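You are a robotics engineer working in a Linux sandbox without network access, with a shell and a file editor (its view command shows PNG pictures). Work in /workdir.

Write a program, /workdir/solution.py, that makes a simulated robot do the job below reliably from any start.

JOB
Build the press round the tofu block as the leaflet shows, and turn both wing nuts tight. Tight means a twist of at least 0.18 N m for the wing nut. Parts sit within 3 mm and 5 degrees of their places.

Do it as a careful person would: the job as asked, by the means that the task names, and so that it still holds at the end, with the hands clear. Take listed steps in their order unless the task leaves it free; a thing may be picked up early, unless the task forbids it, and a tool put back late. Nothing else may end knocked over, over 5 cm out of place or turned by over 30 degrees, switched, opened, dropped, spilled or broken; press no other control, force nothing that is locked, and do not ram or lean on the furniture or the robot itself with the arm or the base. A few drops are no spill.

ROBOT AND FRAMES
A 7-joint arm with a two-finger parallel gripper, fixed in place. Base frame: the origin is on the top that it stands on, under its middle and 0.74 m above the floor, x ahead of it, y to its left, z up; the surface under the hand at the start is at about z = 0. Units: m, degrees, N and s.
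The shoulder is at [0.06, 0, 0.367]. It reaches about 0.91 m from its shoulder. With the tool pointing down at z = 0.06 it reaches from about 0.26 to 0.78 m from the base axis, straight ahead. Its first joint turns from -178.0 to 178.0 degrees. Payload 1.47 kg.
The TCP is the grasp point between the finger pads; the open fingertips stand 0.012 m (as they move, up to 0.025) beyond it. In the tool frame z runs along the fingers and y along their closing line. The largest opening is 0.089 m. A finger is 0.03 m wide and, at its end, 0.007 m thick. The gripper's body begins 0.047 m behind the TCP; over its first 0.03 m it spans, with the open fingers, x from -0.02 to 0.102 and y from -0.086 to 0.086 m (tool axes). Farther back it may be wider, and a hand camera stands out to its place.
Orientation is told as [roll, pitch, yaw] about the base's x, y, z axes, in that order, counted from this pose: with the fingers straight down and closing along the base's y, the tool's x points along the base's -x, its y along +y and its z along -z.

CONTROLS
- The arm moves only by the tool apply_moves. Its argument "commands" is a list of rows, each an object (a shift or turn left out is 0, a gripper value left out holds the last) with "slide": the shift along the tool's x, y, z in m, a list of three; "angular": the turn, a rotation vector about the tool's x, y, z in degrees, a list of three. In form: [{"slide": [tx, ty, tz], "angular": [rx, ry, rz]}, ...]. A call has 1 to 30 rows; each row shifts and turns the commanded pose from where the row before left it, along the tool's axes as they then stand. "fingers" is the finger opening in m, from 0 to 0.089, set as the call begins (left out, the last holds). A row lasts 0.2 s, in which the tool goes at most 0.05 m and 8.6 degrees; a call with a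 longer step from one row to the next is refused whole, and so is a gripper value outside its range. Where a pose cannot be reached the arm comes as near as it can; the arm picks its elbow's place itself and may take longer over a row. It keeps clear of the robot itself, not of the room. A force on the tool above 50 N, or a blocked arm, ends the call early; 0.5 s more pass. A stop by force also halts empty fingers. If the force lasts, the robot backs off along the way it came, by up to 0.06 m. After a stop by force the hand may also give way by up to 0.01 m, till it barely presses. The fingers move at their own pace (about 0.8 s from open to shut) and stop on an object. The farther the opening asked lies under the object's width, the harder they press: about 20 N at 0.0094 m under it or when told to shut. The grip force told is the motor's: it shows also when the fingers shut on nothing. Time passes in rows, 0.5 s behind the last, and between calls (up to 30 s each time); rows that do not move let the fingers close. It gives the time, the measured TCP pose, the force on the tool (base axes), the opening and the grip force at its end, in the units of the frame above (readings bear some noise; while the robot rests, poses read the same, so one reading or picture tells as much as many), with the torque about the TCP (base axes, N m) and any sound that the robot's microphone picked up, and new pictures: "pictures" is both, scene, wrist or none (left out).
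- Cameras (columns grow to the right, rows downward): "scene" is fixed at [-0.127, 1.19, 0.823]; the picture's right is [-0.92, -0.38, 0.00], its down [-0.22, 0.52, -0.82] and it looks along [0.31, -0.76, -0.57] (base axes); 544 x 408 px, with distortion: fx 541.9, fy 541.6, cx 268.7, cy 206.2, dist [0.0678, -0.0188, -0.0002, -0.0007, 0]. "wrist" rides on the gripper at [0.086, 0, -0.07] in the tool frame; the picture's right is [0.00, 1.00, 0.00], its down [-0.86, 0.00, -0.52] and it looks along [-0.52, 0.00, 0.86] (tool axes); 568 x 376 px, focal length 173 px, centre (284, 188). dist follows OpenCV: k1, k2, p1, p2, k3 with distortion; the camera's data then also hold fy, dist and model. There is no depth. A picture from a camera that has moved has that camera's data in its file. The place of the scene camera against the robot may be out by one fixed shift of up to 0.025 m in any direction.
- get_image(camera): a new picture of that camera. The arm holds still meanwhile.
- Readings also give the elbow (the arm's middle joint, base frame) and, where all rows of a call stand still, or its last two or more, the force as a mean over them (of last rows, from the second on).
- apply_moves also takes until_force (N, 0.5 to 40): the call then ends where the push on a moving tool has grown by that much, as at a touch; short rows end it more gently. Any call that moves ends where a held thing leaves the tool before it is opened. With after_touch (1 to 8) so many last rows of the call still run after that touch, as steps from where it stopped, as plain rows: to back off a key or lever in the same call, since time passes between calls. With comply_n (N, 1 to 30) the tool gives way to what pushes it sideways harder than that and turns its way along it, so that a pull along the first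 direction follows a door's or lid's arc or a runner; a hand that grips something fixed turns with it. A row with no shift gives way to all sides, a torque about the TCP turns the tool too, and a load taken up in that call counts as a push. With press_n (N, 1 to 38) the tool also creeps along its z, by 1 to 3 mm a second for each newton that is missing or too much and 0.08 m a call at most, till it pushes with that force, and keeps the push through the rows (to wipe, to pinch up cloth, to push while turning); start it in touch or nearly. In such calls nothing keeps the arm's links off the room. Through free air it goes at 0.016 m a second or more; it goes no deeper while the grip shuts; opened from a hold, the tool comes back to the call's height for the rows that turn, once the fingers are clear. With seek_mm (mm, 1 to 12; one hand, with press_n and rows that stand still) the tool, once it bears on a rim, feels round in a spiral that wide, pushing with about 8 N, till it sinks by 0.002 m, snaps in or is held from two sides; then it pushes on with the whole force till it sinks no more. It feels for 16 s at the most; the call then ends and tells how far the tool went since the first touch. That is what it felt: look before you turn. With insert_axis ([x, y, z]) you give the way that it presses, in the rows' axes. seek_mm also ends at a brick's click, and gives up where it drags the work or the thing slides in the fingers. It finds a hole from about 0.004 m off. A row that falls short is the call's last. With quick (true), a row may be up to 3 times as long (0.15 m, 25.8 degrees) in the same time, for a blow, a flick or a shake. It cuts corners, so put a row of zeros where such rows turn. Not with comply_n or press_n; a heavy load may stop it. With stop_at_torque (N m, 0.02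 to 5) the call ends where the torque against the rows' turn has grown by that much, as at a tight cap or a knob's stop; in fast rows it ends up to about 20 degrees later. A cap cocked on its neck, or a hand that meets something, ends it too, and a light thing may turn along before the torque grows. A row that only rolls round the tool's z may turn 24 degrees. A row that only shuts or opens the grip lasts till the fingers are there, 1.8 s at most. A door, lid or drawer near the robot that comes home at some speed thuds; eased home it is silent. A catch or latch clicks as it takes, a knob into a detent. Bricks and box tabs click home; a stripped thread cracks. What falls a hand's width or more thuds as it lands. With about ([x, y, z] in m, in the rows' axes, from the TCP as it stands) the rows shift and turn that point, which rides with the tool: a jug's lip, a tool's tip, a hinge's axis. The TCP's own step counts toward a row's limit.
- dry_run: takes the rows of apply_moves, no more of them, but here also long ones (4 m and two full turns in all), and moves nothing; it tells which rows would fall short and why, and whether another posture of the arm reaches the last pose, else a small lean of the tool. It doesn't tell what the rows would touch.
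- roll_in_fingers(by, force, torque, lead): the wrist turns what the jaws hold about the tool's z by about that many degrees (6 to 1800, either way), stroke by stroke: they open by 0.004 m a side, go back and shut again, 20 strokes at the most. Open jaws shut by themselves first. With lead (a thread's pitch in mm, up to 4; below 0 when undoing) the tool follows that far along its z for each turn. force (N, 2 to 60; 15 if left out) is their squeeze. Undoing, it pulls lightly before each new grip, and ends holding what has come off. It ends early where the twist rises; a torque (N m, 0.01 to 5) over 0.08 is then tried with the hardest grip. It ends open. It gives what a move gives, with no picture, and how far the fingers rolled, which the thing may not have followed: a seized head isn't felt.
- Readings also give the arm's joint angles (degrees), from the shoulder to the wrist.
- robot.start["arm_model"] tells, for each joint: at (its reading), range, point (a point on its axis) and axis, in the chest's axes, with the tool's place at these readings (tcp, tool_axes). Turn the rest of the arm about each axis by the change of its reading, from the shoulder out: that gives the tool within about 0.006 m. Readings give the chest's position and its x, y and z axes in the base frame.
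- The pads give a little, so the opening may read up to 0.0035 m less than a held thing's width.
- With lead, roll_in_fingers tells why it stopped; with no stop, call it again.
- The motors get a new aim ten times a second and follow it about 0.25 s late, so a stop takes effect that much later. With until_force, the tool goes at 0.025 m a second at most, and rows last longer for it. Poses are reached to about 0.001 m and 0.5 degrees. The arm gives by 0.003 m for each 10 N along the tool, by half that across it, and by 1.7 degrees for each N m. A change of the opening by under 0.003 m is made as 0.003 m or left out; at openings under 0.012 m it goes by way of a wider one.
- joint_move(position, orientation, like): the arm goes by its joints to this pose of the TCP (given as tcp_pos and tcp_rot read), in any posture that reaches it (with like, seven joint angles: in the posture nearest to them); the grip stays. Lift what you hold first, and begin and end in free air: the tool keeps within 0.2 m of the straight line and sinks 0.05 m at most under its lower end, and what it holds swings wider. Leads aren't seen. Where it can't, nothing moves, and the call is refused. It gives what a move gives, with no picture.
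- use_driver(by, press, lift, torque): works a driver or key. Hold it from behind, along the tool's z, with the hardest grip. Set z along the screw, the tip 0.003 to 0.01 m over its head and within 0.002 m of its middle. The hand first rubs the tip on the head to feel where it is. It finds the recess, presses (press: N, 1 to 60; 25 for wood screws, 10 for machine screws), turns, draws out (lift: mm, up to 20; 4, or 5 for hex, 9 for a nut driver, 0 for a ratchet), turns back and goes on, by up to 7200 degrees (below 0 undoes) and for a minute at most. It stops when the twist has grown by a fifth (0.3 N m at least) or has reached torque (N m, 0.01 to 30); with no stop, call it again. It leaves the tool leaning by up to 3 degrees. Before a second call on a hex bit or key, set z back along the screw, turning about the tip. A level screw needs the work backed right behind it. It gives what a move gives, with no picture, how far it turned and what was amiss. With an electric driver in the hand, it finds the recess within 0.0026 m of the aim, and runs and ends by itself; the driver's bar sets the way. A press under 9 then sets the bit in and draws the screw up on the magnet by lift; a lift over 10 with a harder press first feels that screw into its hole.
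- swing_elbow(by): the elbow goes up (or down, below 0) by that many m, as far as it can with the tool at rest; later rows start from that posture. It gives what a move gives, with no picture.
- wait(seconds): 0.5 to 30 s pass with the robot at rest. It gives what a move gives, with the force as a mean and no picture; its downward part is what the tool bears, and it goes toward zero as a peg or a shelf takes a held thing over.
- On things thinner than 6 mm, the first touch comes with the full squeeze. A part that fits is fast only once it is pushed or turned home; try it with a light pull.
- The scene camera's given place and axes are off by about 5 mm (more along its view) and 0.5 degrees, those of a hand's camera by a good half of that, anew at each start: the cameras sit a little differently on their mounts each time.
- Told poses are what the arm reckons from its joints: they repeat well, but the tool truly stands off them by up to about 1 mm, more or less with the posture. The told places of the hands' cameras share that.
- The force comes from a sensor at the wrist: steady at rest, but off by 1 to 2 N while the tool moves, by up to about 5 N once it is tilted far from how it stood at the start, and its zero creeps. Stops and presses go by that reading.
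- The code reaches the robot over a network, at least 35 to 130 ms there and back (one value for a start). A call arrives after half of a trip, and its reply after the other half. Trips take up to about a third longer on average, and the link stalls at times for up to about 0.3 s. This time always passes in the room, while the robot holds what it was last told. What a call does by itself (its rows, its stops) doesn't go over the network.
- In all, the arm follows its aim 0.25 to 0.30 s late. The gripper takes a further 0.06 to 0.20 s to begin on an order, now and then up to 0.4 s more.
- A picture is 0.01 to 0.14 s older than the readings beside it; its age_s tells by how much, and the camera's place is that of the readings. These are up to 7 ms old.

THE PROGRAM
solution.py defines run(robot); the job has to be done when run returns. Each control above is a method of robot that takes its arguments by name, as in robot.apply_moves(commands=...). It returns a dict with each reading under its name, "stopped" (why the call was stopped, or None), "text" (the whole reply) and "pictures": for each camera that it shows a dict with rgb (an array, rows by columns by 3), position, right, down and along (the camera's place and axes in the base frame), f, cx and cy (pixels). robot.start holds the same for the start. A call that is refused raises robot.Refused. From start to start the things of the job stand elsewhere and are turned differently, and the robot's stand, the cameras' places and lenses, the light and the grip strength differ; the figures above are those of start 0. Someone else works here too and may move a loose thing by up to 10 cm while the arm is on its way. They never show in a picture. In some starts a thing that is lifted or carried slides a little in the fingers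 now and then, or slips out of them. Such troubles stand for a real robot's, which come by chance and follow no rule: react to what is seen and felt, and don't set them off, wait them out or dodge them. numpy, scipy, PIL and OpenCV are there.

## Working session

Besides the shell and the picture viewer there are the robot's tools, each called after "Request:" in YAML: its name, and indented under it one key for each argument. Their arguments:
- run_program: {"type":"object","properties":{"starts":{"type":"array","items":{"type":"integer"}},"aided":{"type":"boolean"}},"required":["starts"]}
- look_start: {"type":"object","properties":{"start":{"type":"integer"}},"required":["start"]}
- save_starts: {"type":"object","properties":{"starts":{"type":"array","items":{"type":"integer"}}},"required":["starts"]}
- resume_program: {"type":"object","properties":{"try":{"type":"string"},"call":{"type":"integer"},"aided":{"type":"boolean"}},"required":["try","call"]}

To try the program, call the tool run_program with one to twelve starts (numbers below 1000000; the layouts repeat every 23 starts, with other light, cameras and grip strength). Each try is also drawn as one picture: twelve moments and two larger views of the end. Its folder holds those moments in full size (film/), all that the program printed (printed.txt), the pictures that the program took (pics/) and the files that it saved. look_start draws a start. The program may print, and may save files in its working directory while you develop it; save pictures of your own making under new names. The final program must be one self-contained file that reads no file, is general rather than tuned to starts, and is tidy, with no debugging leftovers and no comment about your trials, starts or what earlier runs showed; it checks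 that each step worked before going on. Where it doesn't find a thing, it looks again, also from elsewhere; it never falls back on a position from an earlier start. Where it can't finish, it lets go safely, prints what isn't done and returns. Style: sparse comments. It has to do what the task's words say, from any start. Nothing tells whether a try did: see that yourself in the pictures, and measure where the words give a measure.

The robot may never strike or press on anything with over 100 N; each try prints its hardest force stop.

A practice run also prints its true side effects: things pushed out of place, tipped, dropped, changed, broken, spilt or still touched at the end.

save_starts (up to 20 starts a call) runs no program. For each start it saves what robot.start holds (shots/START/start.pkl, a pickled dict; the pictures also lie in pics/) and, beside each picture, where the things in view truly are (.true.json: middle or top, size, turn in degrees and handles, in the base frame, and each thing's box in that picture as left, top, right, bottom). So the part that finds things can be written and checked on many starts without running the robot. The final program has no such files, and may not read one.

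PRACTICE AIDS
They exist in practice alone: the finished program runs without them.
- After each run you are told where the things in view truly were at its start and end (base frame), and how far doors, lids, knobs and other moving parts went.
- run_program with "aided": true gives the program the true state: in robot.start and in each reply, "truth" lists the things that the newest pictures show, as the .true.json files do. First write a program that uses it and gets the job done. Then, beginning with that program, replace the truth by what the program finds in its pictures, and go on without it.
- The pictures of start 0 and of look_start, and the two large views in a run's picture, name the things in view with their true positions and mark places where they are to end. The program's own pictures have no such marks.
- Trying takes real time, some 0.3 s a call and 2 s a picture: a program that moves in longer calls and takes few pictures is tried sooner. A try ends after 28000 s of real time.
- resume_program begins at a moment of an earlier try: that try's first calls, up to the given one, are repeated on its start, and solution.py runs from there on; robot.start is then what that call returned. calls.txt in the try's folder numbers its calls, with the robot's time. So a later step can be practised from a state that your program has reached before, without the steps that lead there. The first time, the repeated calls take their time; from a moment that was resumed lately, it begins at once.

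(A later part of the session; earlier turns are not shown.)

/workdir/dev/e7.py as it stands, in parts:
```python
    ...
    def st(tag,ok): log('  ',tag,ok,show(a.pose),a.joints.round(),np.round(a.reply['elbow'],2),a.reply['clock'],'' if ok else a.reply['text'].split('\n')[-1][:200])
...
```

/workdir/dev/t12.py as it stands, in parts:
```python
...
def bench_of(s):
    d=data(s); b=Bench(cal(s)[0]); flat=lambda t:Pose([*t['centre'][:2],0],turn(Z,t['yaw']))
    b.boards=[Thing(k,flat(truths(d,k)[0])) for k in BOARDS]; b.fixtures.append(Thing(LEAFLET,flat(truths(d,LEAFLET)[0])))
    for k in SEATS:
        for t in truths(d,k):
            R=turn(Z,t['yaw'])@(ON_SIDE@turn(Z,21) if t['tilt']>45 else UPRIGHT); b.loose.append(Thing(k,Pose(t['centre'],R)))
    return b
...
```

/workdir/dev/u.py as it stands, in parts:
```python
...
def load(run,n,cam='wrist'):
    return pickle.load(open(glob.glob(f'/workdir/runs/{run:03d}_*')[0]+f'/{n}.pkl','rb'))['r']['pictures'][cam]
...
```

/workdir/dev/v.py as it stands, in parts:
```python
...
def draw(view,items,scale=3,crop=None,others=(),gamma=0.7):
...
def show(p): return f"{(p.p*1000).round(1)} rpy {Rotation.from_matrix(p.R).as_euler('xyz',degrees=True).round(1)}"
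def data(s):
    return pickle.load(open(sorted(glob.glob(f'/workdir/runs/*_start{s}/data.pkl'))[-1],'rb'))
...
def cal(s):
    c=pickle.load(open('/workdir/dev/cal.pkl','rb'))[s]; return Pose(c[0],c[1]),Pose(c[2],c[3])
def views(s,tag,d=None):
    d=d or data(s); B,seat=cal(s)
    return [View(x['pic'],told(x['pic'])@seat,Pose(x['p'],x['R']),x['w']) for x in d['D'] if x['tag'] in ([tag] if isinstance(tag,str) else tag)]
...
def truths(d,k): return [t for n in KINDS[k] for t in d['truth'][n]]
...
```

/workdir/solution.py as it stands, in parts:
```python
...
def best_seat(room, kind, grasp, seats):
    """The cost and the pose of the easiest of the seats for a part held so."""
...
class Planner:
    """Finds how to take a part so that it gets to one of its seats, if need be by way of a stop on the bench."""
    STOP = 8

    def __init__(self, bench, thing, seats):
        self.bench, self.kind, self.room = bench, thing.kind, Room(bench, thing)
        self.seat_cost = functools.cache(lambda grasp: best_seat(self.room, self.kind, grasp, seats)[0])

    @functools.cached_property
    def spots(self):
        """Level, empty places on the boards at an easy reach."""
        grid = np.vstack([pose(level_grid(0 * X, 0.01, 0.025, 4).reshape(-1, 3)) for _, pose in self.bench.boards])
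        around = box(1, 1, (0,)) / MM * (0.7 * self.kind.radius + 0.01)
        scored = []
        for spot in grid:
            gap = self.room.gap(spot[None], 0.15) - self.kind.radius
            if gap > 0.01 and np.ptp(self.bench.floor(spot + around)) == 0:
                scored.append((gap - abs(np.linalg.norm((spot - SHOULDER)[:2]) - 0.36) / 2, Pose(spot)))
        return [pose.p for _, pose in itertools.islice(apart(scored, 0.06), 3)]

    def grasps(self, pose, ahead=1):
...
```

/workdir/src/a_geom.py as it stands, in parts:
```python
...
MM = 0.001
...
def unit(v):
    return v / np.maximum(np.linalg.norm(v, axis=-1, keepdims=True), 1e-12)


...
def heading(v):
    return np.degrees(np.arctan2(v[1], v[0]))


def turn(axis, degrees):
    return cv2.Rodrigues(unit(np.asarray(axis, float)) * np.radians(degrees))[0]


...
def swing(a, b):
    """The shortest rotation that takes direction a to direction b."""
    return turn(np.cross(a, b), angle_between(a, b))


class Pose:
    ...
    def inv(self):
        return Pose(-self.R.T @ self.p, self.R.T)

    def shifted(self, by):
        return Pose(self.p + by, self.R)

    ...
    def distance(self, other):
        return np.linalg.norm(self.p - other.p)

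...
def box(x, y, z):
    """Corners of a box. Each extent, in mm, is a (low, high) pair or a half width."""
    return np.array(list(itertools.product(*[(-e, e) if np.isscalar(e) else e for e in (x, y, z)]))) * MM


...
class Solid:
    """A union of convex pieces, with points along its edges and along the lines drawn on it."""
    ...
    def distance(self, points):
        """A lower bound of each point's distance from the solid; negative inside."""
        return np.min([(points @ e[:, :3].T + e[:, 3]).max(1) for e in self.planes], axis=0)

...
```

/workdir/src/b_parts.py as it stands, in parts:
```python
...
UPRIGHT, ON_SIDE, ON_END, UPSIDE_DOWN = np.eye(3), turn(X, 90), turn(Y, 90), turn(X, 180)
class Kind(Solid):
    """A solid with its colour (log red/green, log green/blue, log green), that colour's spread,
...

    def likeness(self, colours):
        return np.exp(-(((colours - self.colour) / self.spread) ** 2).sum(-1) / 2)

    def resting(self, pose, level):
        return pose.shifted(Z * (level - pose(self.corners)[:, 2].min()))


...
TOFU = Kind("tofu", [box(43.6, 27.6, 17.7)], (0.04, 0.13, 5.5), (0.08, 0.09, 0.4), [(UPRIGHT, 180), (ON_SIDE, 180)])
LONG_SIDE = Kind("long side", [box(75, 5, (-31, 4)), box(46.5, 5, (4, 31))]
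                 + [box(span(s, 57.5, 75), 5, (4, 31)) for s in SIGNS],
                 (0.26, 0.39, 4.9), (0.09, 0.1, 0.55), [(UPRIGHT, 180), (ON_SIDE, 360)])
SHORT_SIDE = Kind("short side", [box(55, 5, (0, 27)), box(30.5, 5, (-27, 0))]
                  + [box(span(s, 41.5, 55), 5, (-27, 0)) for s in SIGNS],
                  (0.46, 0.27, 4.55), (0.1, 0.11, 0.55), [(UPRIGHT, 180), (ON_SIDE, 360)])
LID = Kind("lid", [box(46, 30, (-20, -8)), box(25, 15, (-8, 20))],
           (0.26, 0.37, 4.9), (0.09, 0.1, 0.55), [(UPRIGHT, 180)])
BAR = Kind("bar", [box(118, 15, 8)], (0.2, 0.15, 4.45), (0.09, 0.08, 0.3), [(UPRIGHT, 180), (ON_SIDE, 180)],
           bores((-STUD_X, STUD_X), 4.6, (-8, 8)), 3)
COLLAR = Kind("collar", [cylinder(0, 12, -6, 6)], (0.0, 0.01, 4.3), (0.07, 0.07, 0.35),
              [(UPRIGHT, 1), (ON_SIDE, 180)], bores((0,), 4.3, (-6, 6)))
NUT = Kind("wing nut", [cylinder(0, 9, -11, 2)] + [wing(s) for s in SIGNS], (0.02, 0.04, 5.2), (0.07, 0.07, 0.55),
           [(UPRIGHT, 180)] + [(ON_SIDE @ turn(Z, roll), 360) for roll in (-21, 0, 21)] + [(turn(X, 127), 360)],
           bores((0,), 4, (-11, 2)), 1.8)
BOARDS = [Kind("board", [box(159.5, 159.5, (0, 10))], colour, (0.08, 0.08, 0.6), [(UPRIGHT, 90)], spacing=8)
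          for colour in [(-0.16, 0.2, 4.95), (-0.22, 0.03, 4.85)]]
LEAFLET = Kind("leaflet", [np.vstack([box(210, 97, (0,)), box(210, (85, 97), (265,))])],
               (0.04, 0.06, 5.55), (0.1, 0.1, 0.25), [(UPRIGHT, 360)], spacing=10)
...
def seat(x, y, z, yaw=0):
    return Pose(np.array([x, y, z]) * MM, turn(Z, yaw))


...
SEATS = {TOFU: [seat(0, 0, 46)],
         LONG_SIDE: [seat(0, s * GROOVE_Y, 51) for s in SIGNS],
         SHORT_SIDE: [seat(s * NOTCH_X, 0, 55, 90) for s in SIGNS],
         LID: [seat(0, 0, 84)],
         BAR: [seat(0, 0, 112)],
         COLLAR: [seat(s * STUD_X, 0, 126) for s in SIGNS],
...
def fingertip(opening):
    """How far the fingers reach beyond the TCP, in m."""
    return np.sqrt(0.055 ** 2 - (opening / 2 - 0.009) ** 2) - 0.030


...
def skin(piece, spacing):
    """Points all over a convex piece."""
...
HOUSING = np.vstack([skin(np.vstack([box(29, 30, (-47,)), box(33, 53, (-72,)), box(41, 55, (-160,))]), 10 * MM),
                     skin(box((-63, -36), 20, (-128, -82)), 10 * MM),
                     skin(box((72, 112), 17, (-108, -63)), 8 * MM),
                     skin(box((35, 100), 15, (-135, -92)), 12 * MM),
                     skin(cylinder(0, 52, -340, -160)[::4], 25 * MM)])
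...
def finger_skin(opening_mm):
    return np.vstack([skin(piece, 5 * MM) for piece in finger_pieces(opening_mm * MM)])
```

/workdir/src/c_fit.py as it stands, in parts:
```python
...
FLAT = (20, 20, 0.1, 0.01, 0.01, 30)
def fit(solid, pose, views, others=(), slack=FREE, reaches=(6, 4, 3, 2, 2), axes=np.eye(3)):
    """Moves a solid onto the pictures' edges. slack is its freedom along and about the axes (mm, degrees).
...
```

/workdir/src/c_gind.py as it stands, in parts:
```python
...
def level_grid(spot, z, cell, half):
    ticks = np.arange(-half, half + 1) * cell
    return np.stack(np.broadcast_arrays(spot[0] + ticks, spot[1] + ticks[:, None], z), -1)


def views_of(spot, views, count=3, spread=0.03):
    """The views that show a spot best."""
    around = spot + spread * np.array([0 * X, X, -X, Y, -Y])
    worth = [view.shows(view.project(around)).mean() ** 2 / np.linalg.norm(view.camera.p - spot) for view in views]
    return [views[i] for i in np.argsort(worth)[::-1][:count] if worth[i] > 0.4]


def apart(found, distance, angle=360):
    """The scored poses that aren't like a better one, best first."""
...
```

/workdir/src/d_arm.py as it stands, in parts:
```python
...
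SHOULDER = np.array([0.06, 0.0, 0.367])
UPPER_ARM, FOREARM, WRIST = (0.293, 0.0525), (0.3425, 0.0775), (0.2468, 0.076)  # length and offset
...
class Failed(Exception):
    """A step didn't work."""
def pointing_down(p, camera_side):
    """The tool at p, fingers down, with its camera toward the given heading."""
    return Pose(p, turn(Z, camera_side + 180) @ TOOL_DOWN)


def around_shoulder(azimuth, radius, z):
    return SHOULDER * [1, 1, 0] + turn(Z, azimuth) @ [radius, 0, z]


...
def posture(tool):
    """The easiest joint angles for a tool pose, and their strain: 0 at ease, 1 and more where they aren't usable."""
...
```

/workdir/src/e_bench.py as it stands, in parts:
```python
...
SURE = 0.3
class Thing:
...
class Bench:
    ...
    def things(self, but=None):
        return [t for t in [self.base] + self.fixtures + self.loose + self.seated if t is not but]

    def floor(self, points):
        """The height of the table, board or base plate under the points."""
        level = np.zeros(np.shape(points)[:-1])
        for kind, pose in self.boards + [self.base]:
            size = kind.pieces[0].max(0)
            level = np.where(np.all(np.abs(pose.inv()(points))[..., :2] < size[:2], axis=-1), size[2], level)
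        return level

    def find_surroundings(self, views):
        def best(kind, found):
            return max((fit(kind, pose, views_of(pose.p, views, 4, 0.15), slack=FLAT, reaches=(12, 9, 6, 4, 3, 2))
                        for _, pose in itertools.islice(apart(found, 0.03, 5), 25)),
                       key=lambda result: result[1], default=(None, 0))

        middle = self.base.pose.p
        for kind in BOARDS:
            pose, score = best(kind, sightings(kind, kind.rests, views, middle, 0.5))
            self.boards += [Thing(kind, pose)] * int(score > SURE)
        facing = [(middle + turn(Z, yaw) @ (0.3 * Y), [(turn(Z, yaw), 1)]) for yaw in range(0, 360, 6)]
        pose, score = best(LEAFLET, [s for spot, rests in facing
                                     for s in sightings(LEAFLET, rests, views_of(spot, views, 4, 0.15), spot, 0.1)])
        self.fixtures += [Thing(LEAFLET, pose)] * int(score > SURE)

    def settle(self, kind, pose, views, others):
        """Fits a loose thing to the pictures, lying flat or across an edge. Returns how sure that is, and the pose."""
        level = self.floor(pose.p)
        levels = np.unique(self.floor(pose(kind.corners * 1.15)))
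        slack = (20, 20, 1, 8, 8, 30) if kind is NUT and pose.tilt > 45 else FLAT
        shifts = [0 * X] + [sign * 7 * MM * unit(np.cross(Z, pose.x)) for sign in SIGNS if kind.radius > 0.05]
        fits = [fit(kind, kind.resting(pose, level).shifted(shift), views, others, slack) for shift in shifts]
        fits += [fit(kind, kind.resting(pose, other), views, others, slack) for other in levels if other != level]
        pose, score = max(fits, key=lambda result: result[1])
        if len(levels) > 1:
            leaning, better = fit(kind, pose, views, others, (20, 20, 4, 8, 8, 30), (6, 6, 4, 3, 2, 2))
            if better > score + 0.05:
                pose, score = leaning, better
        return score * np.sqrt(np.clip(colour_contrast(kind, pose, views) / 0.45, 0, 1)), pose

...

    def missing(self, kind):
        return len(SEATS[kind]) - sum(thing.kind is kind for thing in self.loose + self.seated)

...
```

View /workdir/tmp/n.png

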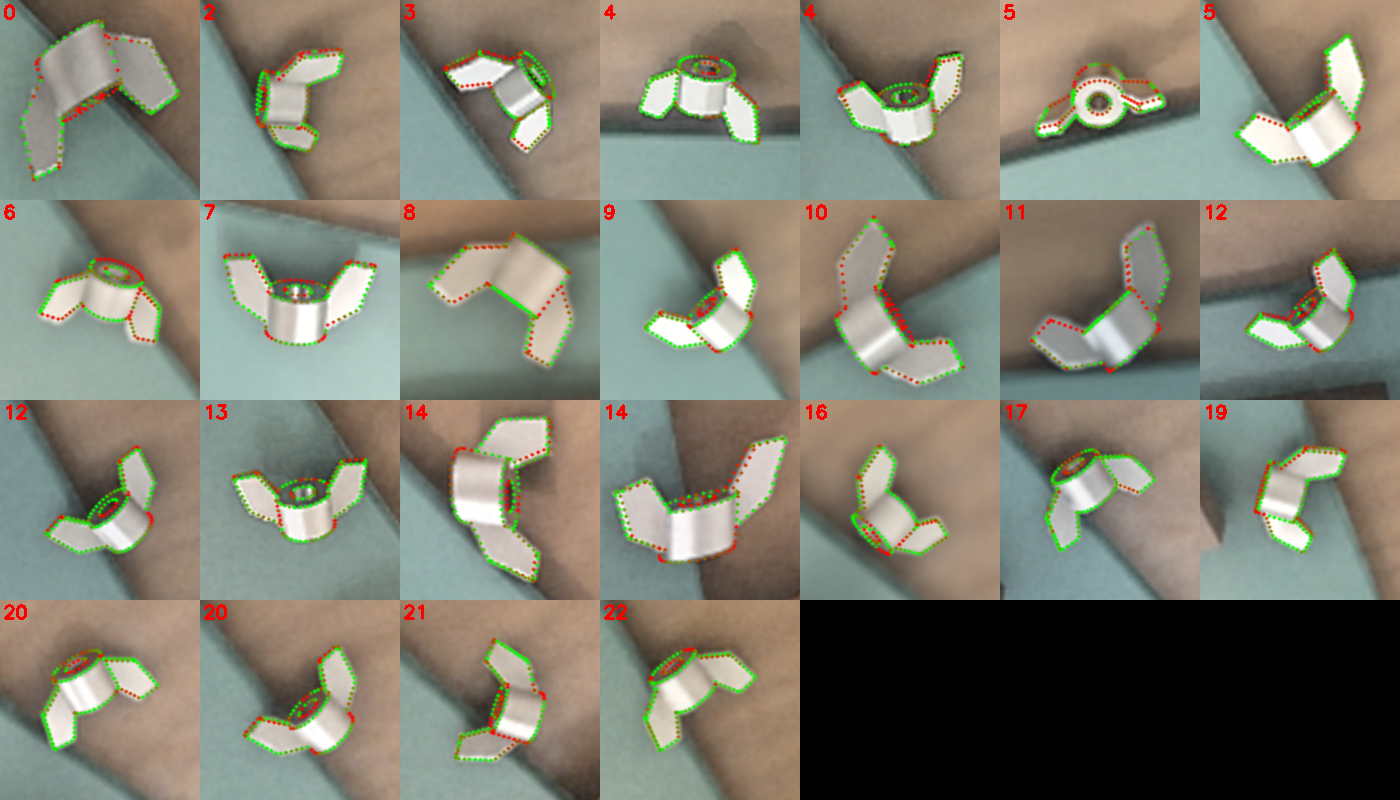

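```bash
cd /workdir && cat dev/e6.py dev/e5.py dev/t9.py dev/t11.py | head -90; cat runs/011*/log.txt | cut -c1-260 | head -40; ls runs | tail -8
```

```text
def run(robot):
    s=Rig(robot); a=s.a; s.calib()
    t=[t for t in TRUTH['wing nut'] if t['tilt']<5][0]; c=np.array(t['centre']); P=Pose(c,turn(Z,t['yaw'])); N=SOLIDS['nut']
    y=nearest_yaw(c,t['yaw']+90)
    s.go(pointing_down(c+0.06*Z,y)); a.grip(0.054)
    P,sc=fit(N,P,[s.look()],slack=FLAT); log(show(P),sc)
    G=pointing_down(P.p+0.021*Z,nearest_yaw(c,heading(P.y)))
    a.line(G,until_force=5); s.st('down'); a.grip(0); a.rest(); s.st('grip')
    a.line(G.shifted(0.05*Z)); H,sc=fit(N,a.pose@G.inv()@P,[s.look()]); H=a.pose.inv()@H; log('in hand',show(H),sc)
    S=s.B([0.098,0,0.14]); az=heading(S-SHOULDER)
    T=pointing_down(S,az+90); T=T.shifted(S-(T@H)([0,0,-0.011]))
    s.go(T.shifted(0.006*Z)); a.rest(); v=s.look(); s.st('above')
    H2,sc=fit(N,a.pose@H,[v]); B2,sb=fit(SOLIDS['base'],s.B,[v],[(N,H2)],FLAT,(2,2,2)); log(show(B2.inv()@H2),sc,sb,show(s.B.inv()@B2))
    a.line(T.shifted(-0.005*Z),0.001,until_force=3); s.st('touch'); log(a.reply['text']); s.look(); log(TRUTH['wing nut'])
    for k in range(6):
        for j in range(3):
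            a.follow(steps(a.aim,a.aim@Pose(R=turn(Z,60)),twist=16),press_n=4); s.st(f'turn {k}'); a.aim=Pose(a.aim.p*[1,1,0]+Z*(a.pose.p[2]-0.0003*a.force[2]),a.aim.R)
            if k==0 and j==0: log(a.reply['text'])
        s.look(); log(TRUTH['wing nut'][0])
        a.grip(0.052); s.st('open'); s.look(); log(TRUTH['wing nut'][0])
        a.follow([a.aim@Pose(R=turn(Z,-20*i)) for i in range(1,10)]); a.grip(0); s.st('regrip')
    a.grip(0.06)
    a.line(a.aim.at_height(0.24))
def run(robot):
    s=Rig(robot); a=s.a; s.calib()
    t=TRUTH['tofu block'][0]; c=np.array(t['centre']); P=Pose(c,turn(Z,t['yaw']))
    s.go(pointing_down(c+0.09*Z,nearest_yaw(c,t['yaw']))); a.grip(0.072)
    G=pointing_down(P.p+0.014*Z,nearest_yaw(c,heading(P.x)))
    a.line(G,until_force=5); s.st('down')
    for w in [0.052,0.051,0.05,0.049,0.048,0.046]:
        a.grip(w); s.st(f'grip {w}'); a.rest(3); s.st(f'grip {w}')
        a.line(G.shifted(0.006*Z),0.003); a.rest(3); s.st('  lifted'); robot.wait(seconds=15); s.look(); log('   ',TRUTH['tofu block'][0]['centre'])
        a.line(G,0.002); a.grip(0.066)
    a.move(a.aim.at_height(0.2))
from v import *
import time
for s in range(23):
    d=data(s); V=[View(x['pic'],told(x['pic']),Pose(x['p'],x['R']),x['w']) for x in d['D'] if x['tag']=='survey']
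    t=time.time(); F=[f for v in V for f in base_sightings(v)]; B=cal(s)[0]
    o=f'{s} base {time.time()-t:.1f} '+'|'.join(f'{c:.0f} {err(d,BASE,P):.0f}' for c,P in itertools.islice(apart(F,0.03),3))
    V=views(s,'survey',d)
    for k,rad in (BOARD,0.45),(LEAFLET,0.08):
        t=time.time()
        if k is BOARD: F=list(sightings(k,k.rests,V,B.p,rad))
        else:
            F=[]
            for y in np.arange(0,360,10):
                p=B.p+turn(Z,y)@[0,0.3,0]; F+=sightings(k,[(turn(Z,y),1)],views_of(p,V,4,0.15),p,rad)
        o+=f'  {k.name} {time.time()-t:.1f} '
        for c,P in itertools.islice(apart(F,0.2),3):
            Q,sc=fit(k,P,views_of(P.p,V,4,0.15),slack=FLAT,reaches=(10,8,6,4,3,2)); o+=f'c{c:.2f} e{sc:.2f} {err(d,k,P):.0f}>{err(d,k,Q):.0f}|'
    print(o)
from v import *
ims=[]
for s,idx in (2,(1,3,5)),(19,(2,4,6)):
    V=views(s,'survey')
    for i in idx:
        v=V[i]; g=level_grid([0.05,0],0.1,0.0013,220); im=sample(v.rgb,v.project(g))[:,:,::-1]; im=(255*(im/255.)**.6).astype(np.uint8)
        ov=im.copy()
        for t in np.arange(-.2,.31,.05):
            c=(0,0,255) if abs(t)<1e-6 else (0,255,255)
            x=int(round((t-.05)/.0013+220)); y=int(round(t/.0013+220)); cv2.line(ov,(x,0),(x,999),c); cv2.line(ov,(0,y),(999,y),c)
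        ims.append(cv2.addWeighted(im,.75,ov,.25,0)[::-1])
cv2.imwrite('../tmp/a.png',tile(ims,3))
cal 0.6842434576466817 [282.7 301.2  -0. ] rpy [   0.     0.  -106.1] [-0.6  1.8 -0.5] rpy [0.2 0.2 0.2]
[314.2 -85.9  21. ] rpy [ -0.    0.  -87.2] 0.7440732217047077
down t 24.4 [313.9 -85.4  42.2] rpy [-179.9    0.     2.7] w 0.0538 g 0.0 F [ 0.3 -0.1  0.2] T [0.01 0.04 0.01] None []
grip t 27.1 [313.8 -85.4  42.3] rpy [-179.9    0.     2.7] w 0.0417 g 28.2 F [0.3 0.  0.6] T [0.   0.03 0.01] None []
in hand [-0.5  0.3 22. ] rpy [177.7   0.   89.1] 0.69526516173681
above t 33.9 [254.8 207.2 179.1] rpy [179.9  -0.1 136.5] w 0.0417 g 28.1 F [ 0.3  0.  -0.2] T [0.02 0.05 0.  ] None []
[ 98.3   0.2 156.9] rpy [ -0.4  -1.6 154.7] 0.6940661939408846 0.5976848582988243 [-0.3 -0.2 -0.1] rpy [-0.  -0.  -0.1]
touch t 36.5 [254.5 206.5 170.9] rpy [180.   -0.1 136.5] w 0.0417 g 27.4 F [ 0.4 -2.  -1.4] T [-0.01  0.13 -0.01] stopped in row 10: the force on the tool changed by as much as was asked; the commanded pose now lies on the row's line, as far along as the tool 
clock: 36.5
tcp_pos: [0.2545, 0.2065, 0.1709]
tcp_rot: [0.0, 0.1, -43.5]
ft_force: [0.4, -2.0, -1.4]
ft_torque: [-0.01, 0.13, -0.01]
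gripper_width: 0.0417
gripper_force: 27.4
joint angles: [46.5, -18.9, 0.2, 165.5, 0.3, 33.4, -90.1]
elbow: [0.0291, -0.0331, 0.661]
joints allow a turn about the tool's z of: [300.0, -130.0]
chest position: [-0.0, -0.0002, 0.367]
chest axes: [[1.0, 0.0, 0.0], [0.0, 1.0, 0.0], [0.0, 0.0, 1.0]]
stopped in row 10: the force on the tool changed by as much as was asked; the commanded pose now lies on the row's line, as far along as the tool got
[{'name': 'wing nut', 'centre': [0.255, 0.206, 0.15], 'size': [0.042, 0.018, 0.022], 'yaw': 46.0, 'tilt': 0, 'foot_top_z': [0.139, 0.161]}, {'name': 'wing nut', 'centre': [0.411, -0.198, 0.019], 'size': [0.042, 0.018, 0.022], 'yaw': 103.0, 'tilt': 90, 'foot_to
turn 0 t 38.0 [255.2 206.8 170.8] rpy [180.    0.   76.7] w 0.0417 g 28.2 F [ 1.3 -4.   1.9] T [-0.04  0.04  0.03] None []
clock: 38.0
tcp_pos: [0.2552, 0.2068, 0.1708]
tcp_rot: [0.0, 0.0, -103.3]
ft_force: [1.3, -4.0, 1.9]
ft_torque: [-0.04, 0.04, 0.03]
gripper_width: 0.0417
gripper_force: 28.2
joint angles: [37.0, -19.1, 11.1, 165.4, 6.6, 33.5, -34.7]
elbow: [0.016, -0.02, 0.6608]
joints allow a turn about the tool's z of: [240.0, -190.0]
chest position: [-0.0, -0.0002, 0.367]
chest axes: [[1.0, 0.0, 0.0], [0.0, 1.0, 0.0], [0.0, 0.0, 1.0]]
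turn 0 t 39.4 [255.4 206.4 170.6] rpy [179.9  -0.1  16.9] w 0.0417 g 28.0 F [ 1.  -6.2  3.8] T [-0.06  0.09  0.04] None []
turn 0 t 40.8 [254.7 205.8 170.4] rpy [179.9  -0.1 -43.4] w 0.0417 g 28.0 F [ 0.9 -6.4  4. ] T [-0.05  0.01  0.03] None []
{'name': 'wing nut', 'centre': [0.254, 0.206, 0.149], 'size': [0.042, 0.018, 0.022], 'yaw': -134.0, 'tilt': 0, 'foot_top_z': [0.138, 0.16]}
open t 42.3 [254.7 205.9 170.4] rpy [179.9  -0.1 -43.3] w 0.0523 g 0.1 F [0.3 0.1 0.1] T [-0.01  0.03  0.  ] None []
{'name': 'wing nut', 'centre': [0.254, 0.206, 0.149], 'size': [0.042, 0.018, 0.022], 'yaw': -134.0, 'tilt': 0, 'foot_top_z': [0.138, 0.16]}
008_start19
008_start20
008_start21
008_start22
009_start7
010_start7
011_start9
012_start15
```

```bash
cd /workdir/dev && export OMP_NUM_THREADS=1 OPENBLAS_NUM_THREADS=1 && cat > t16.py <<'E'
from t12 import *
b=bench_of(0); d=data(0)
V=views(0,['long mould side','short mould side'],d); ims=[]
for v in V[:1]+V[-1:]:
    items=[(t.kind,fit(t.kind,t.pose,V,b.things(t),FLAT)[0]) for t in b.loose if t.kind in (LONG_SIDE,SHORT_SIDE)]
    ims.append(draw(v,items,3)[:900,200:1500])
for k,p in items: print(show(b.boards[0].pose.inv()@p))
cv2.imwrite('/workdir/tmp/n.png',cv2.resize(np.vstack(ims),None,fx=0.8,fy=0.8,interpolation=cv2.INTER_AREA))
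for s in range(23):
    b=bench_of(s); print(s,[(((b.boards[0].pose.inv()@t.pose).p[:2]*1000).round().tolist(),round(heading((b.boards[0].pose.inv()@t.pose).x))) for t in b.loose if t.kind in (LONG_SIDE,SHORT_SIDE)])
E
python3 t16.py
```

```text
[  19.2 -113.7   40.9] rpy [ 0.   0.  -0.5]
[ 19.5 -38.7  40.9] rpy [ 0.  -0.  -0.4]
[20.3 36.3 37. ] rpy [ 0.  -0.  -0.3]
[ 20.9 111.5  36.9] rpy [-0.  -0.  -0.1]
0 [([20.0, -115.0], 0), ([20.0, -40.0], 0), ([20.0, 35.0], 0), ([21.0, 110.0], 0)]
1 [([20.0, -114.0], 0), ([19.0, -39.0], 0), ([20.0, 36.0], 0), ([20.0, 111.0], 0)]
2 [([20.0, -115.0], 0), ([21.0, -40.0], 0), ([21.0, 35.0], 0), ([21.0, 110.0], 0)]
3 [([21.0, -115.0], 0), ([20.0, -40.0], 0), ([20.0, 35.0], 0), ([20.0, 110.0], 0)]
4 [([21.0, -114.0], 0), ([20.0, -39.0], 0), ([20.0, 36.0], 0), ([20.0, 111.0], 0)]
5 [([20.0, -115.0], 0), ([20.0, -40.0], 0), ([20.0, 35.0], 0), ([20.0, 110.0], 0)]
6 [([21.0, -114.0], 0), ([20.0, -39.0], 0), ([20.0, 36.0], 0), ([19.0, 111.0], 0)]
7 [([21.0, -115.0], 0), ([21.0, -40.0], 0), ([20.0, 35.0], 0), ([20.0, 110.0], 0)]
8 [([20.0, -115.0], 0), ([20.0, -40.0], 0), ([20.0, 35.0], 0), ([19.0, 110.0], 0)]
9 [([20.0, -115.0], 0), ([20.0, -40.0], 0), ([20.0, 35.0], 0), ([20.0, 110.0], 0)]
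10 [([20.0, -115.0], 0), ([20.0, -40.0], 0), ([20.0, 35.0], 0), ([20.0, 110.0], 0)]
11 [([20.0, -115.0], 0), ([20.0, -40.0], 0), ([20.0, 35.0], 0), ([20.0, 110.0], 0)]
12 [([20.0, -115.0], 0), ([20.0, -40.0], 0), ([20.0, 35.0], 0), ([20.0, 110.0], 0)]
13 [([19.0, -115.0], 0), ([19.0, -40.0], 0), ([20.0, 35.0], 0), ([21.0, 110.0], 0)]
14 [([20.0, -116.0], 0), ([21.0, -41.0], 0), ([20.0, 35.0], 0), ([19.0, 109.0], 0)]
15 [([20.0, -115.0], 0), ([20.0, -40.0], 0), ([20.0, 35.0], 0), ([20.0, 110.0], 0)]
16 [([20.0, -115.0], 0), ([20.0, -40.0], 0), ([20.0, 35.0], 0), ([20.0, 110.0], 0)]
17 [([20.0, -115.0], 0), ([20.0, -40.0], 0), ([20.0, 35.0], 0), ([19.0, 110.0], 0)]
18 [([21.0, -115.0], 0), ([21.0, -40.0], 0), ([20.0, 35.0], 0), ([20.0, 110.0], 0)]
19 [([19.0, -115.0], 0), ([19.0, -40.0], 0), ([19.0, 35.0], 0), ([20.0, 110.0], 0)]
20 [([20.0, -115.0], 0), ([20.0, -40.0], 0), ([20.0, 35.0], 0), ([20.0, 110.0], 0)]
21 [([20.0, -115.0], 0), ([20.0, -40.0], 0), ([20.0, 35.0], 0), ([20.0, 110.0], 0)]
22 [([19.0, -115.0], 0), ([19.0, -40.0], 0), ([19.0, 35.0], 0), ([20.0, 110.0], 0)]
```

View /workdir/tmp/n.png

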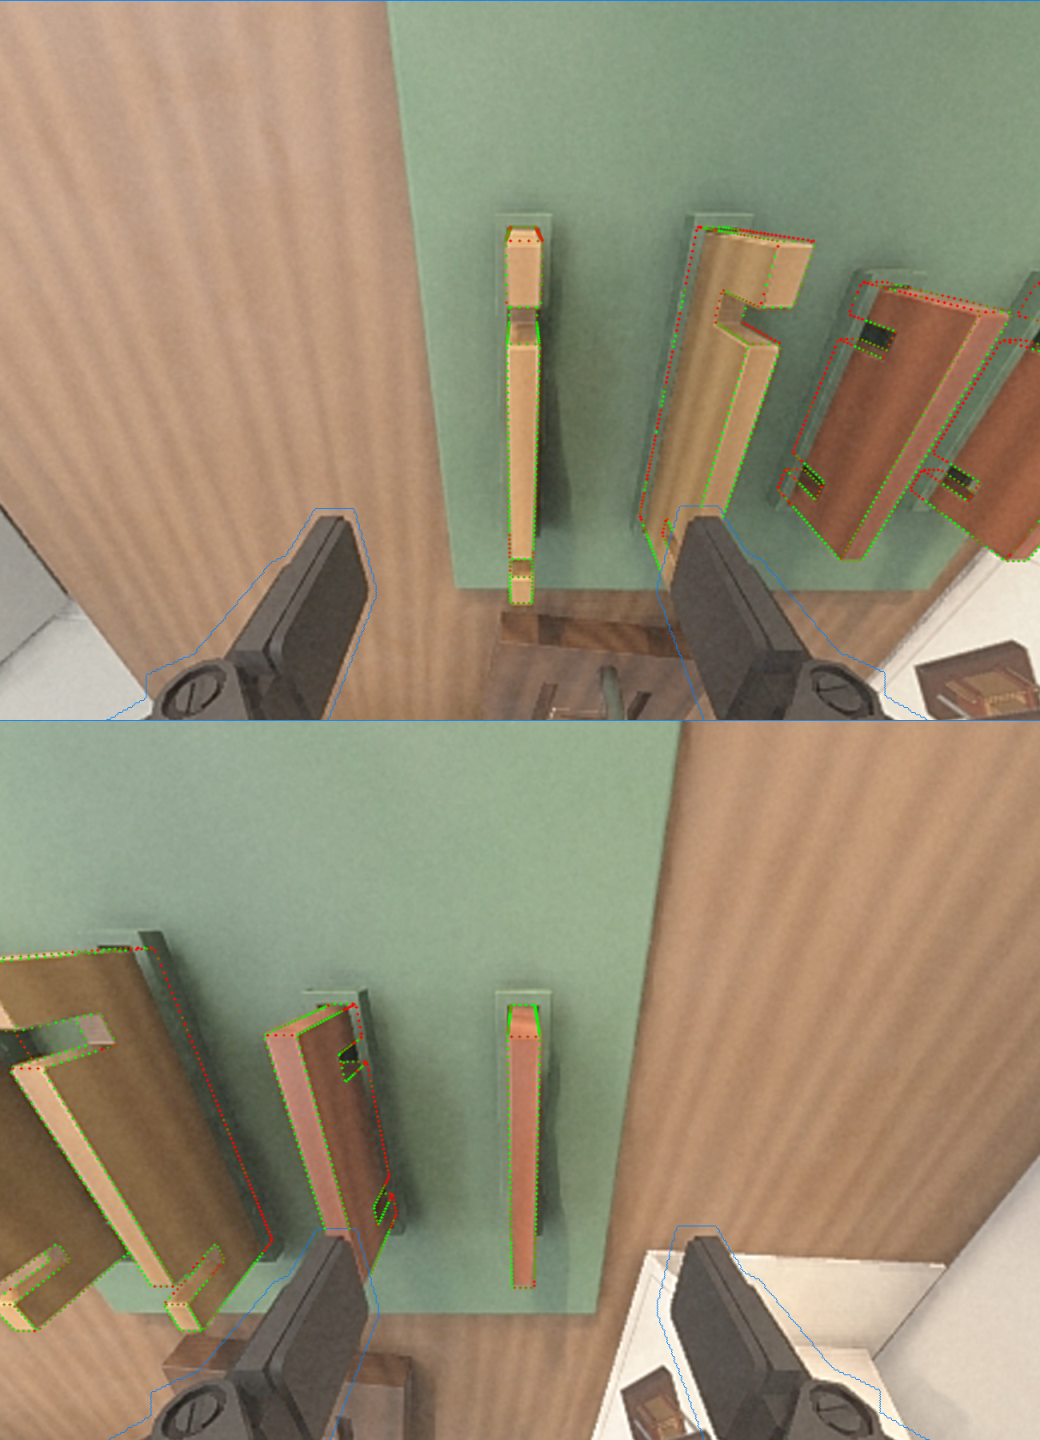

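```bash
cd /workdir && python3 - <<'E'
import re
def sub(f,a,b):
    s=open(f).read(); assert s.count(a)==1,(f,a,s.count(a)); open(f,'w').write(s.replace(a,b))
f='src/b_parts.py'
sub(f,'''BOARDS = [Kind("board", [box(159.5, 159.5, (0, 10))], colour, (0.08, 0.08, 0.6), [(UPRIGHT, 90)], spacing=8)
          for colour in [(-0.16, 0.2, 4.95), (-0.22, 0.03, 4.85)]]
''','''RACK, BOARD = (Kind("board", [box(159.5, 159.5, (0, 10))], colour, (0.08, 0.08, 0.6), [(UPRIGHT, 90)], spacing=8)
               for colour in [(-0.16, 0.2, 4.95), (-0.22, 0.03, 4.85)])
RACK_SLOTS = list(zip([LONG_SIDE, LONG_SIDE, SHORT_SIDE, SHORT_SIDE], [(20, y, 10) for y in (-115, -40, 35, 110)]))
HOLDERS = Solid([box(kind.high[0] / MM + 5, 10, (0, 12)) + np.array(at) * MM for kind, at in RACK_SLOTS], spacing=0.1)
''')
sub(f,'''    def likeness(self''','''    @functools.cached_property
    def surface(self):
        return np.vstack([skin(piece, self.radius / 15) for piece in self.pieces])

    def likeness(self''')
f='src/e_bench.py'
sub(f,'''        for kind in BOARDS:
''','''        for kind in RACK, BOARD:
''')
sub(f,'''    def settle(self''','''    def read_rack(self, rack, views):
        """Finds which way round the rack lies, and the sides that stand in its holders."""
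        ways = []
        for pose in (rack @ Pose(R=turn(Z, yaw)) for yaw in range(0, 360, 90)):
            holders = Thing(HOLDERS, pose)
            sides = [Thing(kind, kind.resting(pose @ seat(*at), at[2] * MM)) for kind, at in RACK_SLOTS]
            fits = [self.settle(*side, views_of(side.pose.p, views), [holders] + [s for s in sides if s is not side])
                    for side in sides]
            seen = [Thing(side.kind, place) for side, (score, place) in zip(sides, fits) if score > SURE]
            ways.append((sum(score for score, _ in fits), holders, seen))
        _, holders, seen = max(ways, key=lambda way: way[0])
        self.fixtures.append(holders)
        self.loose += seen

    def settle(self''')
sub('dev/v.py',"KINDS={","BOARDS=[RACK,BOARD]\nKINDS={")
E
cat > src/f_plan.py <<'E'


# ---------------------------------------------------------------- choosing grasps

CRUISE = 0.26
WRIST_SKIN = unit(box(1, 1, 1).tolist() + [X, -X, Y, -Y, -Z]) * 0.065


def reach_of(p):
    return np.linalg.norm((p - SHOULDER)[:2])


def overhead(tool):
    """The pose at the travelling height from which the tool comes down to a pose."""
    return Pose(around_shoulder(heading(tool.p - SHOULDER), min(reach_of(tool.p), 0.64), CRUISE), tool.R)


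class Room:
    """The things on the bench as upright blocks, to keep the hand clear of them."""

    def __init__(self, bench, but=None):
        self.bench, self.blocks = bench, []
        self.slopes = [thing for thing in bench.fixtures if thing.kind is LEAFLET]
        for kind, pose in bench.things(but):
            for piece in [] if kind is LEAFLET else [kind.corners] if kind is NUT else kind.pieces:
                middle, size, yaw = cv2.minAreaRect(np.float32(pose(piece)[:, :2]))
                top = Pose([*middle, pose(piece)[:, 2].max()], turn(Z, yaw))
                self.blocks.append((top.inv(), np.array([*size, 0]) / 2))

    def gap(self, points, enough=0.015):
        """The least distance of the points from any thing, up to enough."""
        low, high = points.min(0), points.max(0)
        for frame, half in self.blocks:
            if np.linalg.norm(frame((low + high) / 2)[:2]) < np.linalg.norm((high - low)[:2]) / 2 + half.sum() + enough:
                local = frame(points[points[:, 2] < enough - frame.p[2]])
                local[:, :2] = np.abs(local[:, :2])
                enough = np.linalg.norm(np.maximum(local - half, 0), axis=1).min(initial=enough)
        return min([enough] + [kind.distance(pose.inv()(points)).min() - 5 * MM for kind, pose in self.slopes])

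    def cost(self, tool, *openings):
        """How awkward a pose of the hand is; infinite where it can't be taken."""
        joints, strain = posture(tool)
        if strain >= 1 or reach_of(tool.p - 0.33 * tool.z) > max(0.52, reach_of(tool.p) + 0.13):
            return np.inf
        wrist = WRIST_SKIN - WRIST[0] * Z - WRIST[1] * turn(Z, -joints[6])[:, 0]
        points = tool(np.vstack([finger_skin(round(opening / MM)) for opening in openings] + [HOUSING, wrist]))
        low = points[points[:, 2] < 0.012]
        gap = self.gap(points)
        if gap < 1.5 * MM or np.any(low[:, 2] < self.bench.floor(low) - 0.5 * MM):
            return np.inf
        return 2 * strain ** 6 + (4 * MM / gap) ** 1.5


class Grasp:
    """A pose of the tool on a part, in the part's frame. stops: how often the part has to be put down after it."""

    def __init__(self, tool, width, play, cost, stops=0):
        self.tool, self.width, self.opening, self.cost, self.stops = tool, width * MM, (width + play) * MM, cost, stops


def pinch(point, camera_side, width, depth, pitch=0, lean=0):
    """The tool with its fingertips depth mm beyond a point, at an opening of width mm."""
    R = pointing_down(point, camera_side).R @ turn(X, lean) @ turn(Y, pitch)
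    return Pose(point - R[:, 2] * (fingertip(width * MM) - depth * MM), R)


@functools.cache
def upright_grasps(kind):
    def family(width, play, depths, pitches=(0,), shifts=(0,), leans=(0,), sides=(0, 180), extra=0.0):
        for side, depth, pitch, shift, lean in itertools.product(sides, depths, pitches, shifts, leans):
            cost = extra + (pitch / 25) ** 2 + abs(shift) / 25 + abs(lean) / 5 + (depths[0] - depth) / 8
            point = kind.high * Z + turn(Z, side) @ X * shift * MM
            askew = lean != 0 or kind is NUT and (pitch, shift) != (0, 0)
            yield Grasp(pinch(point, side, width, depth, pitch, lean), width, play, cost, int(askew))

    if kind is TOFU:
        return [*family(54, 14, (28, 20), (0, -10, 10, -20, 20, 30), (0, -10, 10)),
                *family(54, 10, (18, 13), (0, -15, 15), leans=(-6, 6, -12, 12, -18, 18))]
    if kind is LONG_SIDE:
        return [*family(10, 12, (14,), (0, -12, 12), (0, -15, 15))]
    if kind is SHORT_SIDE:
        return [*family(10, 10, (10,), (-20, 20, -26, 26), (0, -4, 4, -8, 8))]
    if kind is LID:
        return [*family(30, 14, (18, 13), (0, -15, 15, -30, 30)),
                *family(50, 14, (18, 13), (0, -15, 15, -30, 30), sides=(90, 270), extra=0.5)]
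    if kind is BAR:
        return [*family(30, 14, (13, 10), (0, -10, 10), (0, -15, 15, -30, 30))]
    if kind is COLLAR:
        return [*family(24, 12, (10,), shifts=(0, -7, 7), sides=range(0, 360, 15)),
                *family(24, 12, (8,), (-10, 10), sides=range(0, 360, 15), extra=0.5)]
    return [*family(42, 12, (13,), (0, -15, 15), (0, -8, 8))]


def lying_grasps(kind, pose, floor):
    """Grasps from above on a part that isn't upright, rated by how squarely the two pads meet it."""
    surface = pose(kind.surface)
    bottom, top = surface[:, 2].min(), surface[:, 2].max()
    deepest = {NUT: 0, COLLAR: bottom + 6 * MM}.get(kind, 0.4 * bottom + 0.6 * top - 4 * MM)
    for yaw, shift in itertools.product(range(0, 360, 15), (0, -8, 8, -13, 13, -18, 18)):
        side = yaw + heading(pose.z if pose.tilt < 150 else pose.x)
        frame = Pose(pose.p * [1, 1, 0], turn(Z, side)) @ Pose(shift * MM * X)
        local = frame.inv()(surface)
        within = local[np.abs(local[:, 0]) < 14.5 * MM]
        low, high = within[:, 1].min() / MM, within[:, 1].max() / MM
        level = max(deepest, floor(frame(box(16, (low - 13, low, high, high + 13), (0,)))).max())
        within = within[within[:, 2] > level + MM]
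        if high - low > 78 or len(within) < 10:
            continue
        near, far = (within[y > y.max() - 0.7 * MM][:, ::2] for y in (within[:, 1], -within[:, 1]))
        width = np.ptp(within[:, 1]) / MM
        skew = np.degrees(np.arctan2(np.linalg.norm(near.mean(0) - far.mean(0)) / MM, width))
        off_pad = np.abs([near[:, 0].mean(), far[:, 0].mean()]).max() / (12 * MM)
        if kind in (NUT, COLLAR):
            stands = yaw in ((0,) if kind is NUT else (0, 180)) and local[:, 0].min() < -18 * MM
        else:
            stands = yaw % 90 == 0
        if skew < 32:
            tool = pinch(frame((low + high) / 2 * MM * Y + level * Z), side, width, 0)
            yield Grasp(pose.inv() @ tool, width, 10, (skew / 15) ** 2 + off_pad ** 4 + abs(shift) / 50, 2 - stands)


LEVEL = 30
RIGHTS_ITSELF = {NUT: 32, COLLAR: 40, TOFU: 48, BAR: 50}  # the tilt from which it falls upright


def right_way_up(kind, pose):
    return pose @ Pose(R=UPSIDE_DOWN) if kind in (TOFU, BAR, COLLAR) and pose.z[2] < 0 else pose


class Planner:
    """Finds how to take a part so that it gets to one of its seats, if need be by way of a stop on the bench."""
    STOP = 12

    def __init__(self, bench, thing):
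        self.bench, self.kind, self.room = bench, thing.kind, Room(bench, thing)
        self.best_seat = functools.cache(self._best_seat)

    def _best_seat(self, grasp):
        """The cost and the pose of the easiest free seat for a part held so."""
        turns = range(0, 360, 15 if self.kind in (COLLAR, NUT) else 180)
        stroke = [Pose(R=turn(Z, yaw)) @ grasp.tool for yaw in ((0, -90, -180) if self.kind is NUT else (0,))]
        poses = [seat @ Pose(R=turn(Z, yaw)) for seat in self.bench.free_seats(self.kind) for yaw in turns]
        costs = [max(self.room.cost(self.bench.base.pose @ pose @ tool, grasp.opening) for tool in stroke)
                 for pose in poses]
        return min(costs), poses[np.argmin(costs)]

    def direct(self, grasp):
        return not grasp.stops and self.best_seat(grasp)[0] < self.STOP

    @functools.cached_property
    def spots(self):
        """Level, empty places on the boards at an easy reach."""
        grid = np.vstack([pose(level_grid(0 * X, 0.01, 0.025, 4).reshape(-1, 3)) for _, pose in self.bench.boards])
        around = box(1, 1, (0,)) / MM * (0.7 * self.kind.radius + 0.01)
        scored = []
        for spot in grid:
            gap = self.room.gap(spot[None], 0.15) - self.kind.radius
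            if gap > 0.01 and np.ptp(self.bench.floor(spot + around)) == 0:
                scored.append((gap - abs(reach_of(spot) - 0.36) / 2, Pose(spot)))
        return [pose.p for _, pose in itertools.islice(apart(scored, 0.06), 3)]

    def grasps(self, pose, margin=0):
        """The grasps for the part at a pose that cost at most margin more than the best, with their costs."""
        found, bound = [], np.inf
        choice = upright_grasps(self.kind) if pose.tilt < LEVEL else lying_grasps(self.kind, pose, self.bench.floor)
        for grasp in sorted(choice, key=lambda g: g.cost + g.stops * self.STOP):
            cost = grasp.cost + grasp.stops * self.STOP
            if cost < bound:
                cost += self.room.cost(pose @ grasp.tool, grasp.width, grasp.opening)
            if cost < bound:
                cost += 0 if grasp.stops else min(self.best_seat(grasp)[0], self.STOP)
                found.append((cost, grasp))
                bound = min(bound, cost + margin)
        return sorted(found, key=lambda item: item[0])

    def stop(self, grasp, pose):
        """How to put down a part that was taken at a pose, and how it will then rest."""
        tilts = [0] if pose.tilt < LEVEL else np.unique(np.linspace(0, RIGHTS_ITSELF.get(self.kind, 0), 9))
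        ways = [(tilt / 10, turn(np.cross(pose.z, Z), pose.tilt - tilt) @ pose.R, swing(pose.z, Z) @ pose.R)
                for tilt in tilts if grasp.stops < 2] + [(self.STOP, pose.R, pose.R)] * int(pose.tilt > LEVEL)
        options = []
        for spot, yaw, (cost, put, rest) in itertools.product(self.spots, range(0, 360, 15), ways):
            put, rest = (self.kind.resting(Pose(spot, turn(Z, yaw) @ R), spot[2]) for R in (put, rest))
            tool = put.shifted(2 * MM * Z) @ grasp.tool
            options.append((cost + self.room.cost(tool, grasp.opening), put, rest))
        best, chosen = np.inf, None
        for cost, put, rest in sorted(options, key=lambda option: option[0])[:20]:
            cost += self.room.cost(overhead(put @ grasp.tool), grasp.opening)
            if cost < best:
                cost += min([c for c, _ in self.grasps(rest)], default=np.inf)
                best, chosen = min((best, chosen), (cost, (put, rest)), key=lambda item: item[0])
        if chosen is None:
            raise Failed(f"there is no place to put the {self.kind.name} down")
        return chosen
E
python3 - <<'E'
def sub(f,a,b):
    s=open(f).read(); assert s.count(a)==1,(f,a,s.count(a)); open(f,'w').write(s.replace(a,b))
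sub('/workdir/src/e_bench.py','''    def missing(self''','''    def free_seats(self, kind):
        taken = [self.base.pose.inv() @ thing.pose for thing in self.seated if thing.kind is kind]
        return [seat for seat in SEATS[kind] if all(seat.distance(other) > 0.02 for other in taken)]

    def missing(self''')
sub('/workdir/src/f_plan.py','unit(box(1, 1, 1).tolist() + [X, -X, Y, -Y, -Z])','unit(np.vstack([box(1, 1, 1), np.eye(3), -np.eye(3)]))')
E
cat > dev/sub.py <<'E'
def sub(f,a,b):
    f='/workdir/'+f; s=open(f).read(); assert s.count(a)==1,(f,a,s.count(a)); open(f,'w').write(s.replace(a,b))
E
cat > dev/t12.py <<'E'
from v import *
import time
NP=pickle.load(open('/workdir/dev/nuts.pkl','rb'))
def bench_of(s):
    d=data(s); b=Bench(cal(s)[0]); flat=lambda t:Pose([*t['centre'][:2],0],turn(Z,t['yaw']))
    b.boards=[Thing(k,flat(truths(d,k)[0])) for k in BOARDS]; b.fixtures+=[Thing(LEAFLET,flat(truths(d,LEAFLET)[0])),Thing(HOLDERS,b.boards[0].pose)]
    for k in SEATS:
        for i,t in enumerate(truths(d,k)):
            R=turn(Z,t['yaw'])@(ON_SIDE if t['tilt']>45 else UPRIGHT); b.loose.append(Thing(k,Pose(*NP[s,i]) if k is NUT and (s,i) in NP else Pose(t['centre'],R)))
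    return b
if __name__=='__main__':
  for s in map(int,sys.argv[1:]):
    b=bench_of(s); o=f'{s}'; t0=time.time()
    for k in SEATS:
        o+=' |'+k.name[:3]
        for th in [t for t in b.loose if t.kind is k]:
            pl=Planner(b,th); o+=' '; S=b.free_seats(k)[0]
            for i in range(4):
                G=pl.grasps(th.pose)
                if not G: o+='NOGRASP'; break
                c,g=G[0]; o+=f'{c:.1f}'+(f'(w{g.width*1000:.0f})' if g.stops>1 else '')
                if pl.direct(g): S=pl.best_seat(g)[1]; break
                try: st=pl.stop(g,th.pose)
                except Failed: o+='NOSTOP'; break
                o+=f'>{st[0].tilt:.0f}>'; th.pose=st[1]
            b.loose.remove(th); b.seated.append(Thing(k,b.base.pose@S))
    print(o,f'{time.time()-t0:.0f}s',flush=True)
E
cat > dev/par.sh <<'E'
#!/bin/bash
cd /workdir/dev; export OMP_NUM_THREADS=1 OPENBLAS_NUM_THREADS=1
python3 $1 0 1 2 3 4 5 6 7 8 9 10 11 > /tmp/a.txt 2>&1 & python3 $1 12 13 14 15 16 17 18 19 20 21 22 > /tmp/b.txt 2>&1; wait; cat /tmp/a.txt /tmp/b.txt
E
chmod +x dev/par.sh; dev/par.sh t12.py
```

```text
0 |tof 5.5 |lon 1.5 2.1 |sho 2.2 2.5 |lid 1.9 |bar 1.2 |col 1.4 2.8 |win 12.6>24>0.4 12.4>24>1.7 21s
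1 |tof 15.1>0>1.8 |lon 1.1 1.2 |sho 2.2 2.3 |lid 1.5 |bar 0.7 |col 2.3 1.5 |win 12.8>20>0.4 12.7>24>0.7 13s
2 |tof 2.1 |lon 1.1 1.1 |sho 2.1 2.2 |lid 1.9 |bar 0.6 |col 1.9 13.9>90>13.0>90>13.0>90>13.0>90> |win 12.9>24>0.4 14.5>32>0.4 15s
3 |tof 2.3 |lon 1.1 1.2 |sho 2.0 2.3 |lid 1.3 |bar 0.5 |col 1.3 2.0 |win 12.4>20>0.4 13.3>24>0.6 18s
4 |tof 14.2>0>1.8 |lon 1.1 1.2 |sho 2.2 2.4 |lid 1.5 |bar 0.5 |col 1.5 1.8 |win 15.1>20>0.4 15.2>28>0.4 21s
5 |tof 2.1 |lon 1.1 1.2 |sho 2.1 2.2 |lid 0.9 |bar 0.5 |col 1.5 1.4 |win NOGRASP 14.7>24>0.6 16s
6 |tof 2.6 |lon 1.1 1.2 |sho 2.2 2.4 |lid 1.5 |bar 2.0 |col 1.3 1.8 |win 12.5>20>0.4 12.7>24>0.4 20s
7 |tof 1.9 |lon 1.9 2.2 |sho 2.2 2.1 |lid 0.9 |bar 0.7 |col 1.1 3.8 |win 12.3>24>0.3 28.0(w30)>90>12.3>24>0.6 13s
8 |tof 14.1>0>2.4 |lon 1.1 1.1 |sho 2.1 2.3 |lid 1.1 |bar 0.6 |col 1.8 1.5 |win 12.7>24>0.4 12.7>24>0.5 26s
9 |tof 2.4 |lon 1.1 1.2 |sho 2.2 2.4 |lid 1.6 |bar 0.6 |col 1.3 2.2 |win 0.7 12.3>28>0.9 20s
10 |tof 2.6 |lon 1.2 1.4 |sho 2.2 2.5 |lid 1.3 |bar 0.8 |col 1.6 2.4 |win 12.6>16>0.5 12.3>20>1.6 23s
11 |tof 2.1 |lon 1.1 1.2 |sho 2.1 2.3 |lid 1.4 |bar 0.6 |col 1.4 1.3 |win 12.7>16>0.6 13.5>20>0.5 20s
12 |tof 14.5>0>1.9 |lon 1.1 1.1 |sho 2.2 2.3 |lid 1.4 |bar 0.7 |col 1.7 1.3 |win 12.3>24>0.4 14.5>24>0.5 23s
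13 |tof 16.1>0>2.3 |lon 1.1 1.1 |sho 2.1 2.3 |lid 1.4 |bar 0.5 |col 1.6 2.0 |win 12.8>24>0.5 12.4>24>0.5 15s
14 |tof 2.4 |lon 1.1 1.3 |sho 2.2 2.4 |lid 1.2 |bar 0.6 |col 2.3 2.0 |win 14.3>28>0.4 12.4>24>0.7 10s
15 |tof 2.4 |lon 1.1 1.2 |sho 2.1 2.3 |lid 1.2 |bar 0.5 |col 1.2 1.2 |win 12.7>24>0.4 12.3>24>0.5 16s
16 |tof 2.4 |lon 1.1 1.2 |sho 2.1 2.4 |lid 1.4 |bar 0.6 |col 1.5 1.8 |win 12.7>24>0.4 12.5>125>12.4>125>12.4>125>12.4>125> 22s
17 |tof 15.7>0>1.9 |lon 1.1 1.3 |sho 2.2 2.3 |lid 1.2 |bar 1.3 |col 1.9 1.6 |win 12.7>20>0.4 14.7>20>0.8 19s
18 |tof 14.1>0>1.8 |lon 1.1 1.1 |sho 2.1 2.3 |lid 1.5 |bar 0.6 |col 1.7 1.8 |win 0.8 12.7>24>0.5 11s
19 |tof 2.1 |lon 1.1 1.2 |sho 2.2 2.3 |lid 1.5 |bar 1.1 |col 1.2 1.6 |win 12.5>20>0.4 12.3>24>0.6 17s
20 |tof 15.5NOSTOP |lon 1.1 1.1 |sho 2.1 2.2 |lid 1.4 |bar 0.5 |col 1.4 1.7 |win 14.5>20>0.4 14.3>16>0.4 14s
21 |tof 1.9 |lon 1.1 1.3 |sho 2.2 2.3 |lid 1.5 |bar 0.6 |col 1.6 1.5 |win 12.6>24>0.4 14.6>20>0.6 16s
22 |tof 2.2 |lon 1.1 1.2 |sho 2.1 2.3 |lid 1.4 |bar 0.5 |col 2.2 1.8 |win 12.7>24>0.4 14.5>20>0.5 12s
```

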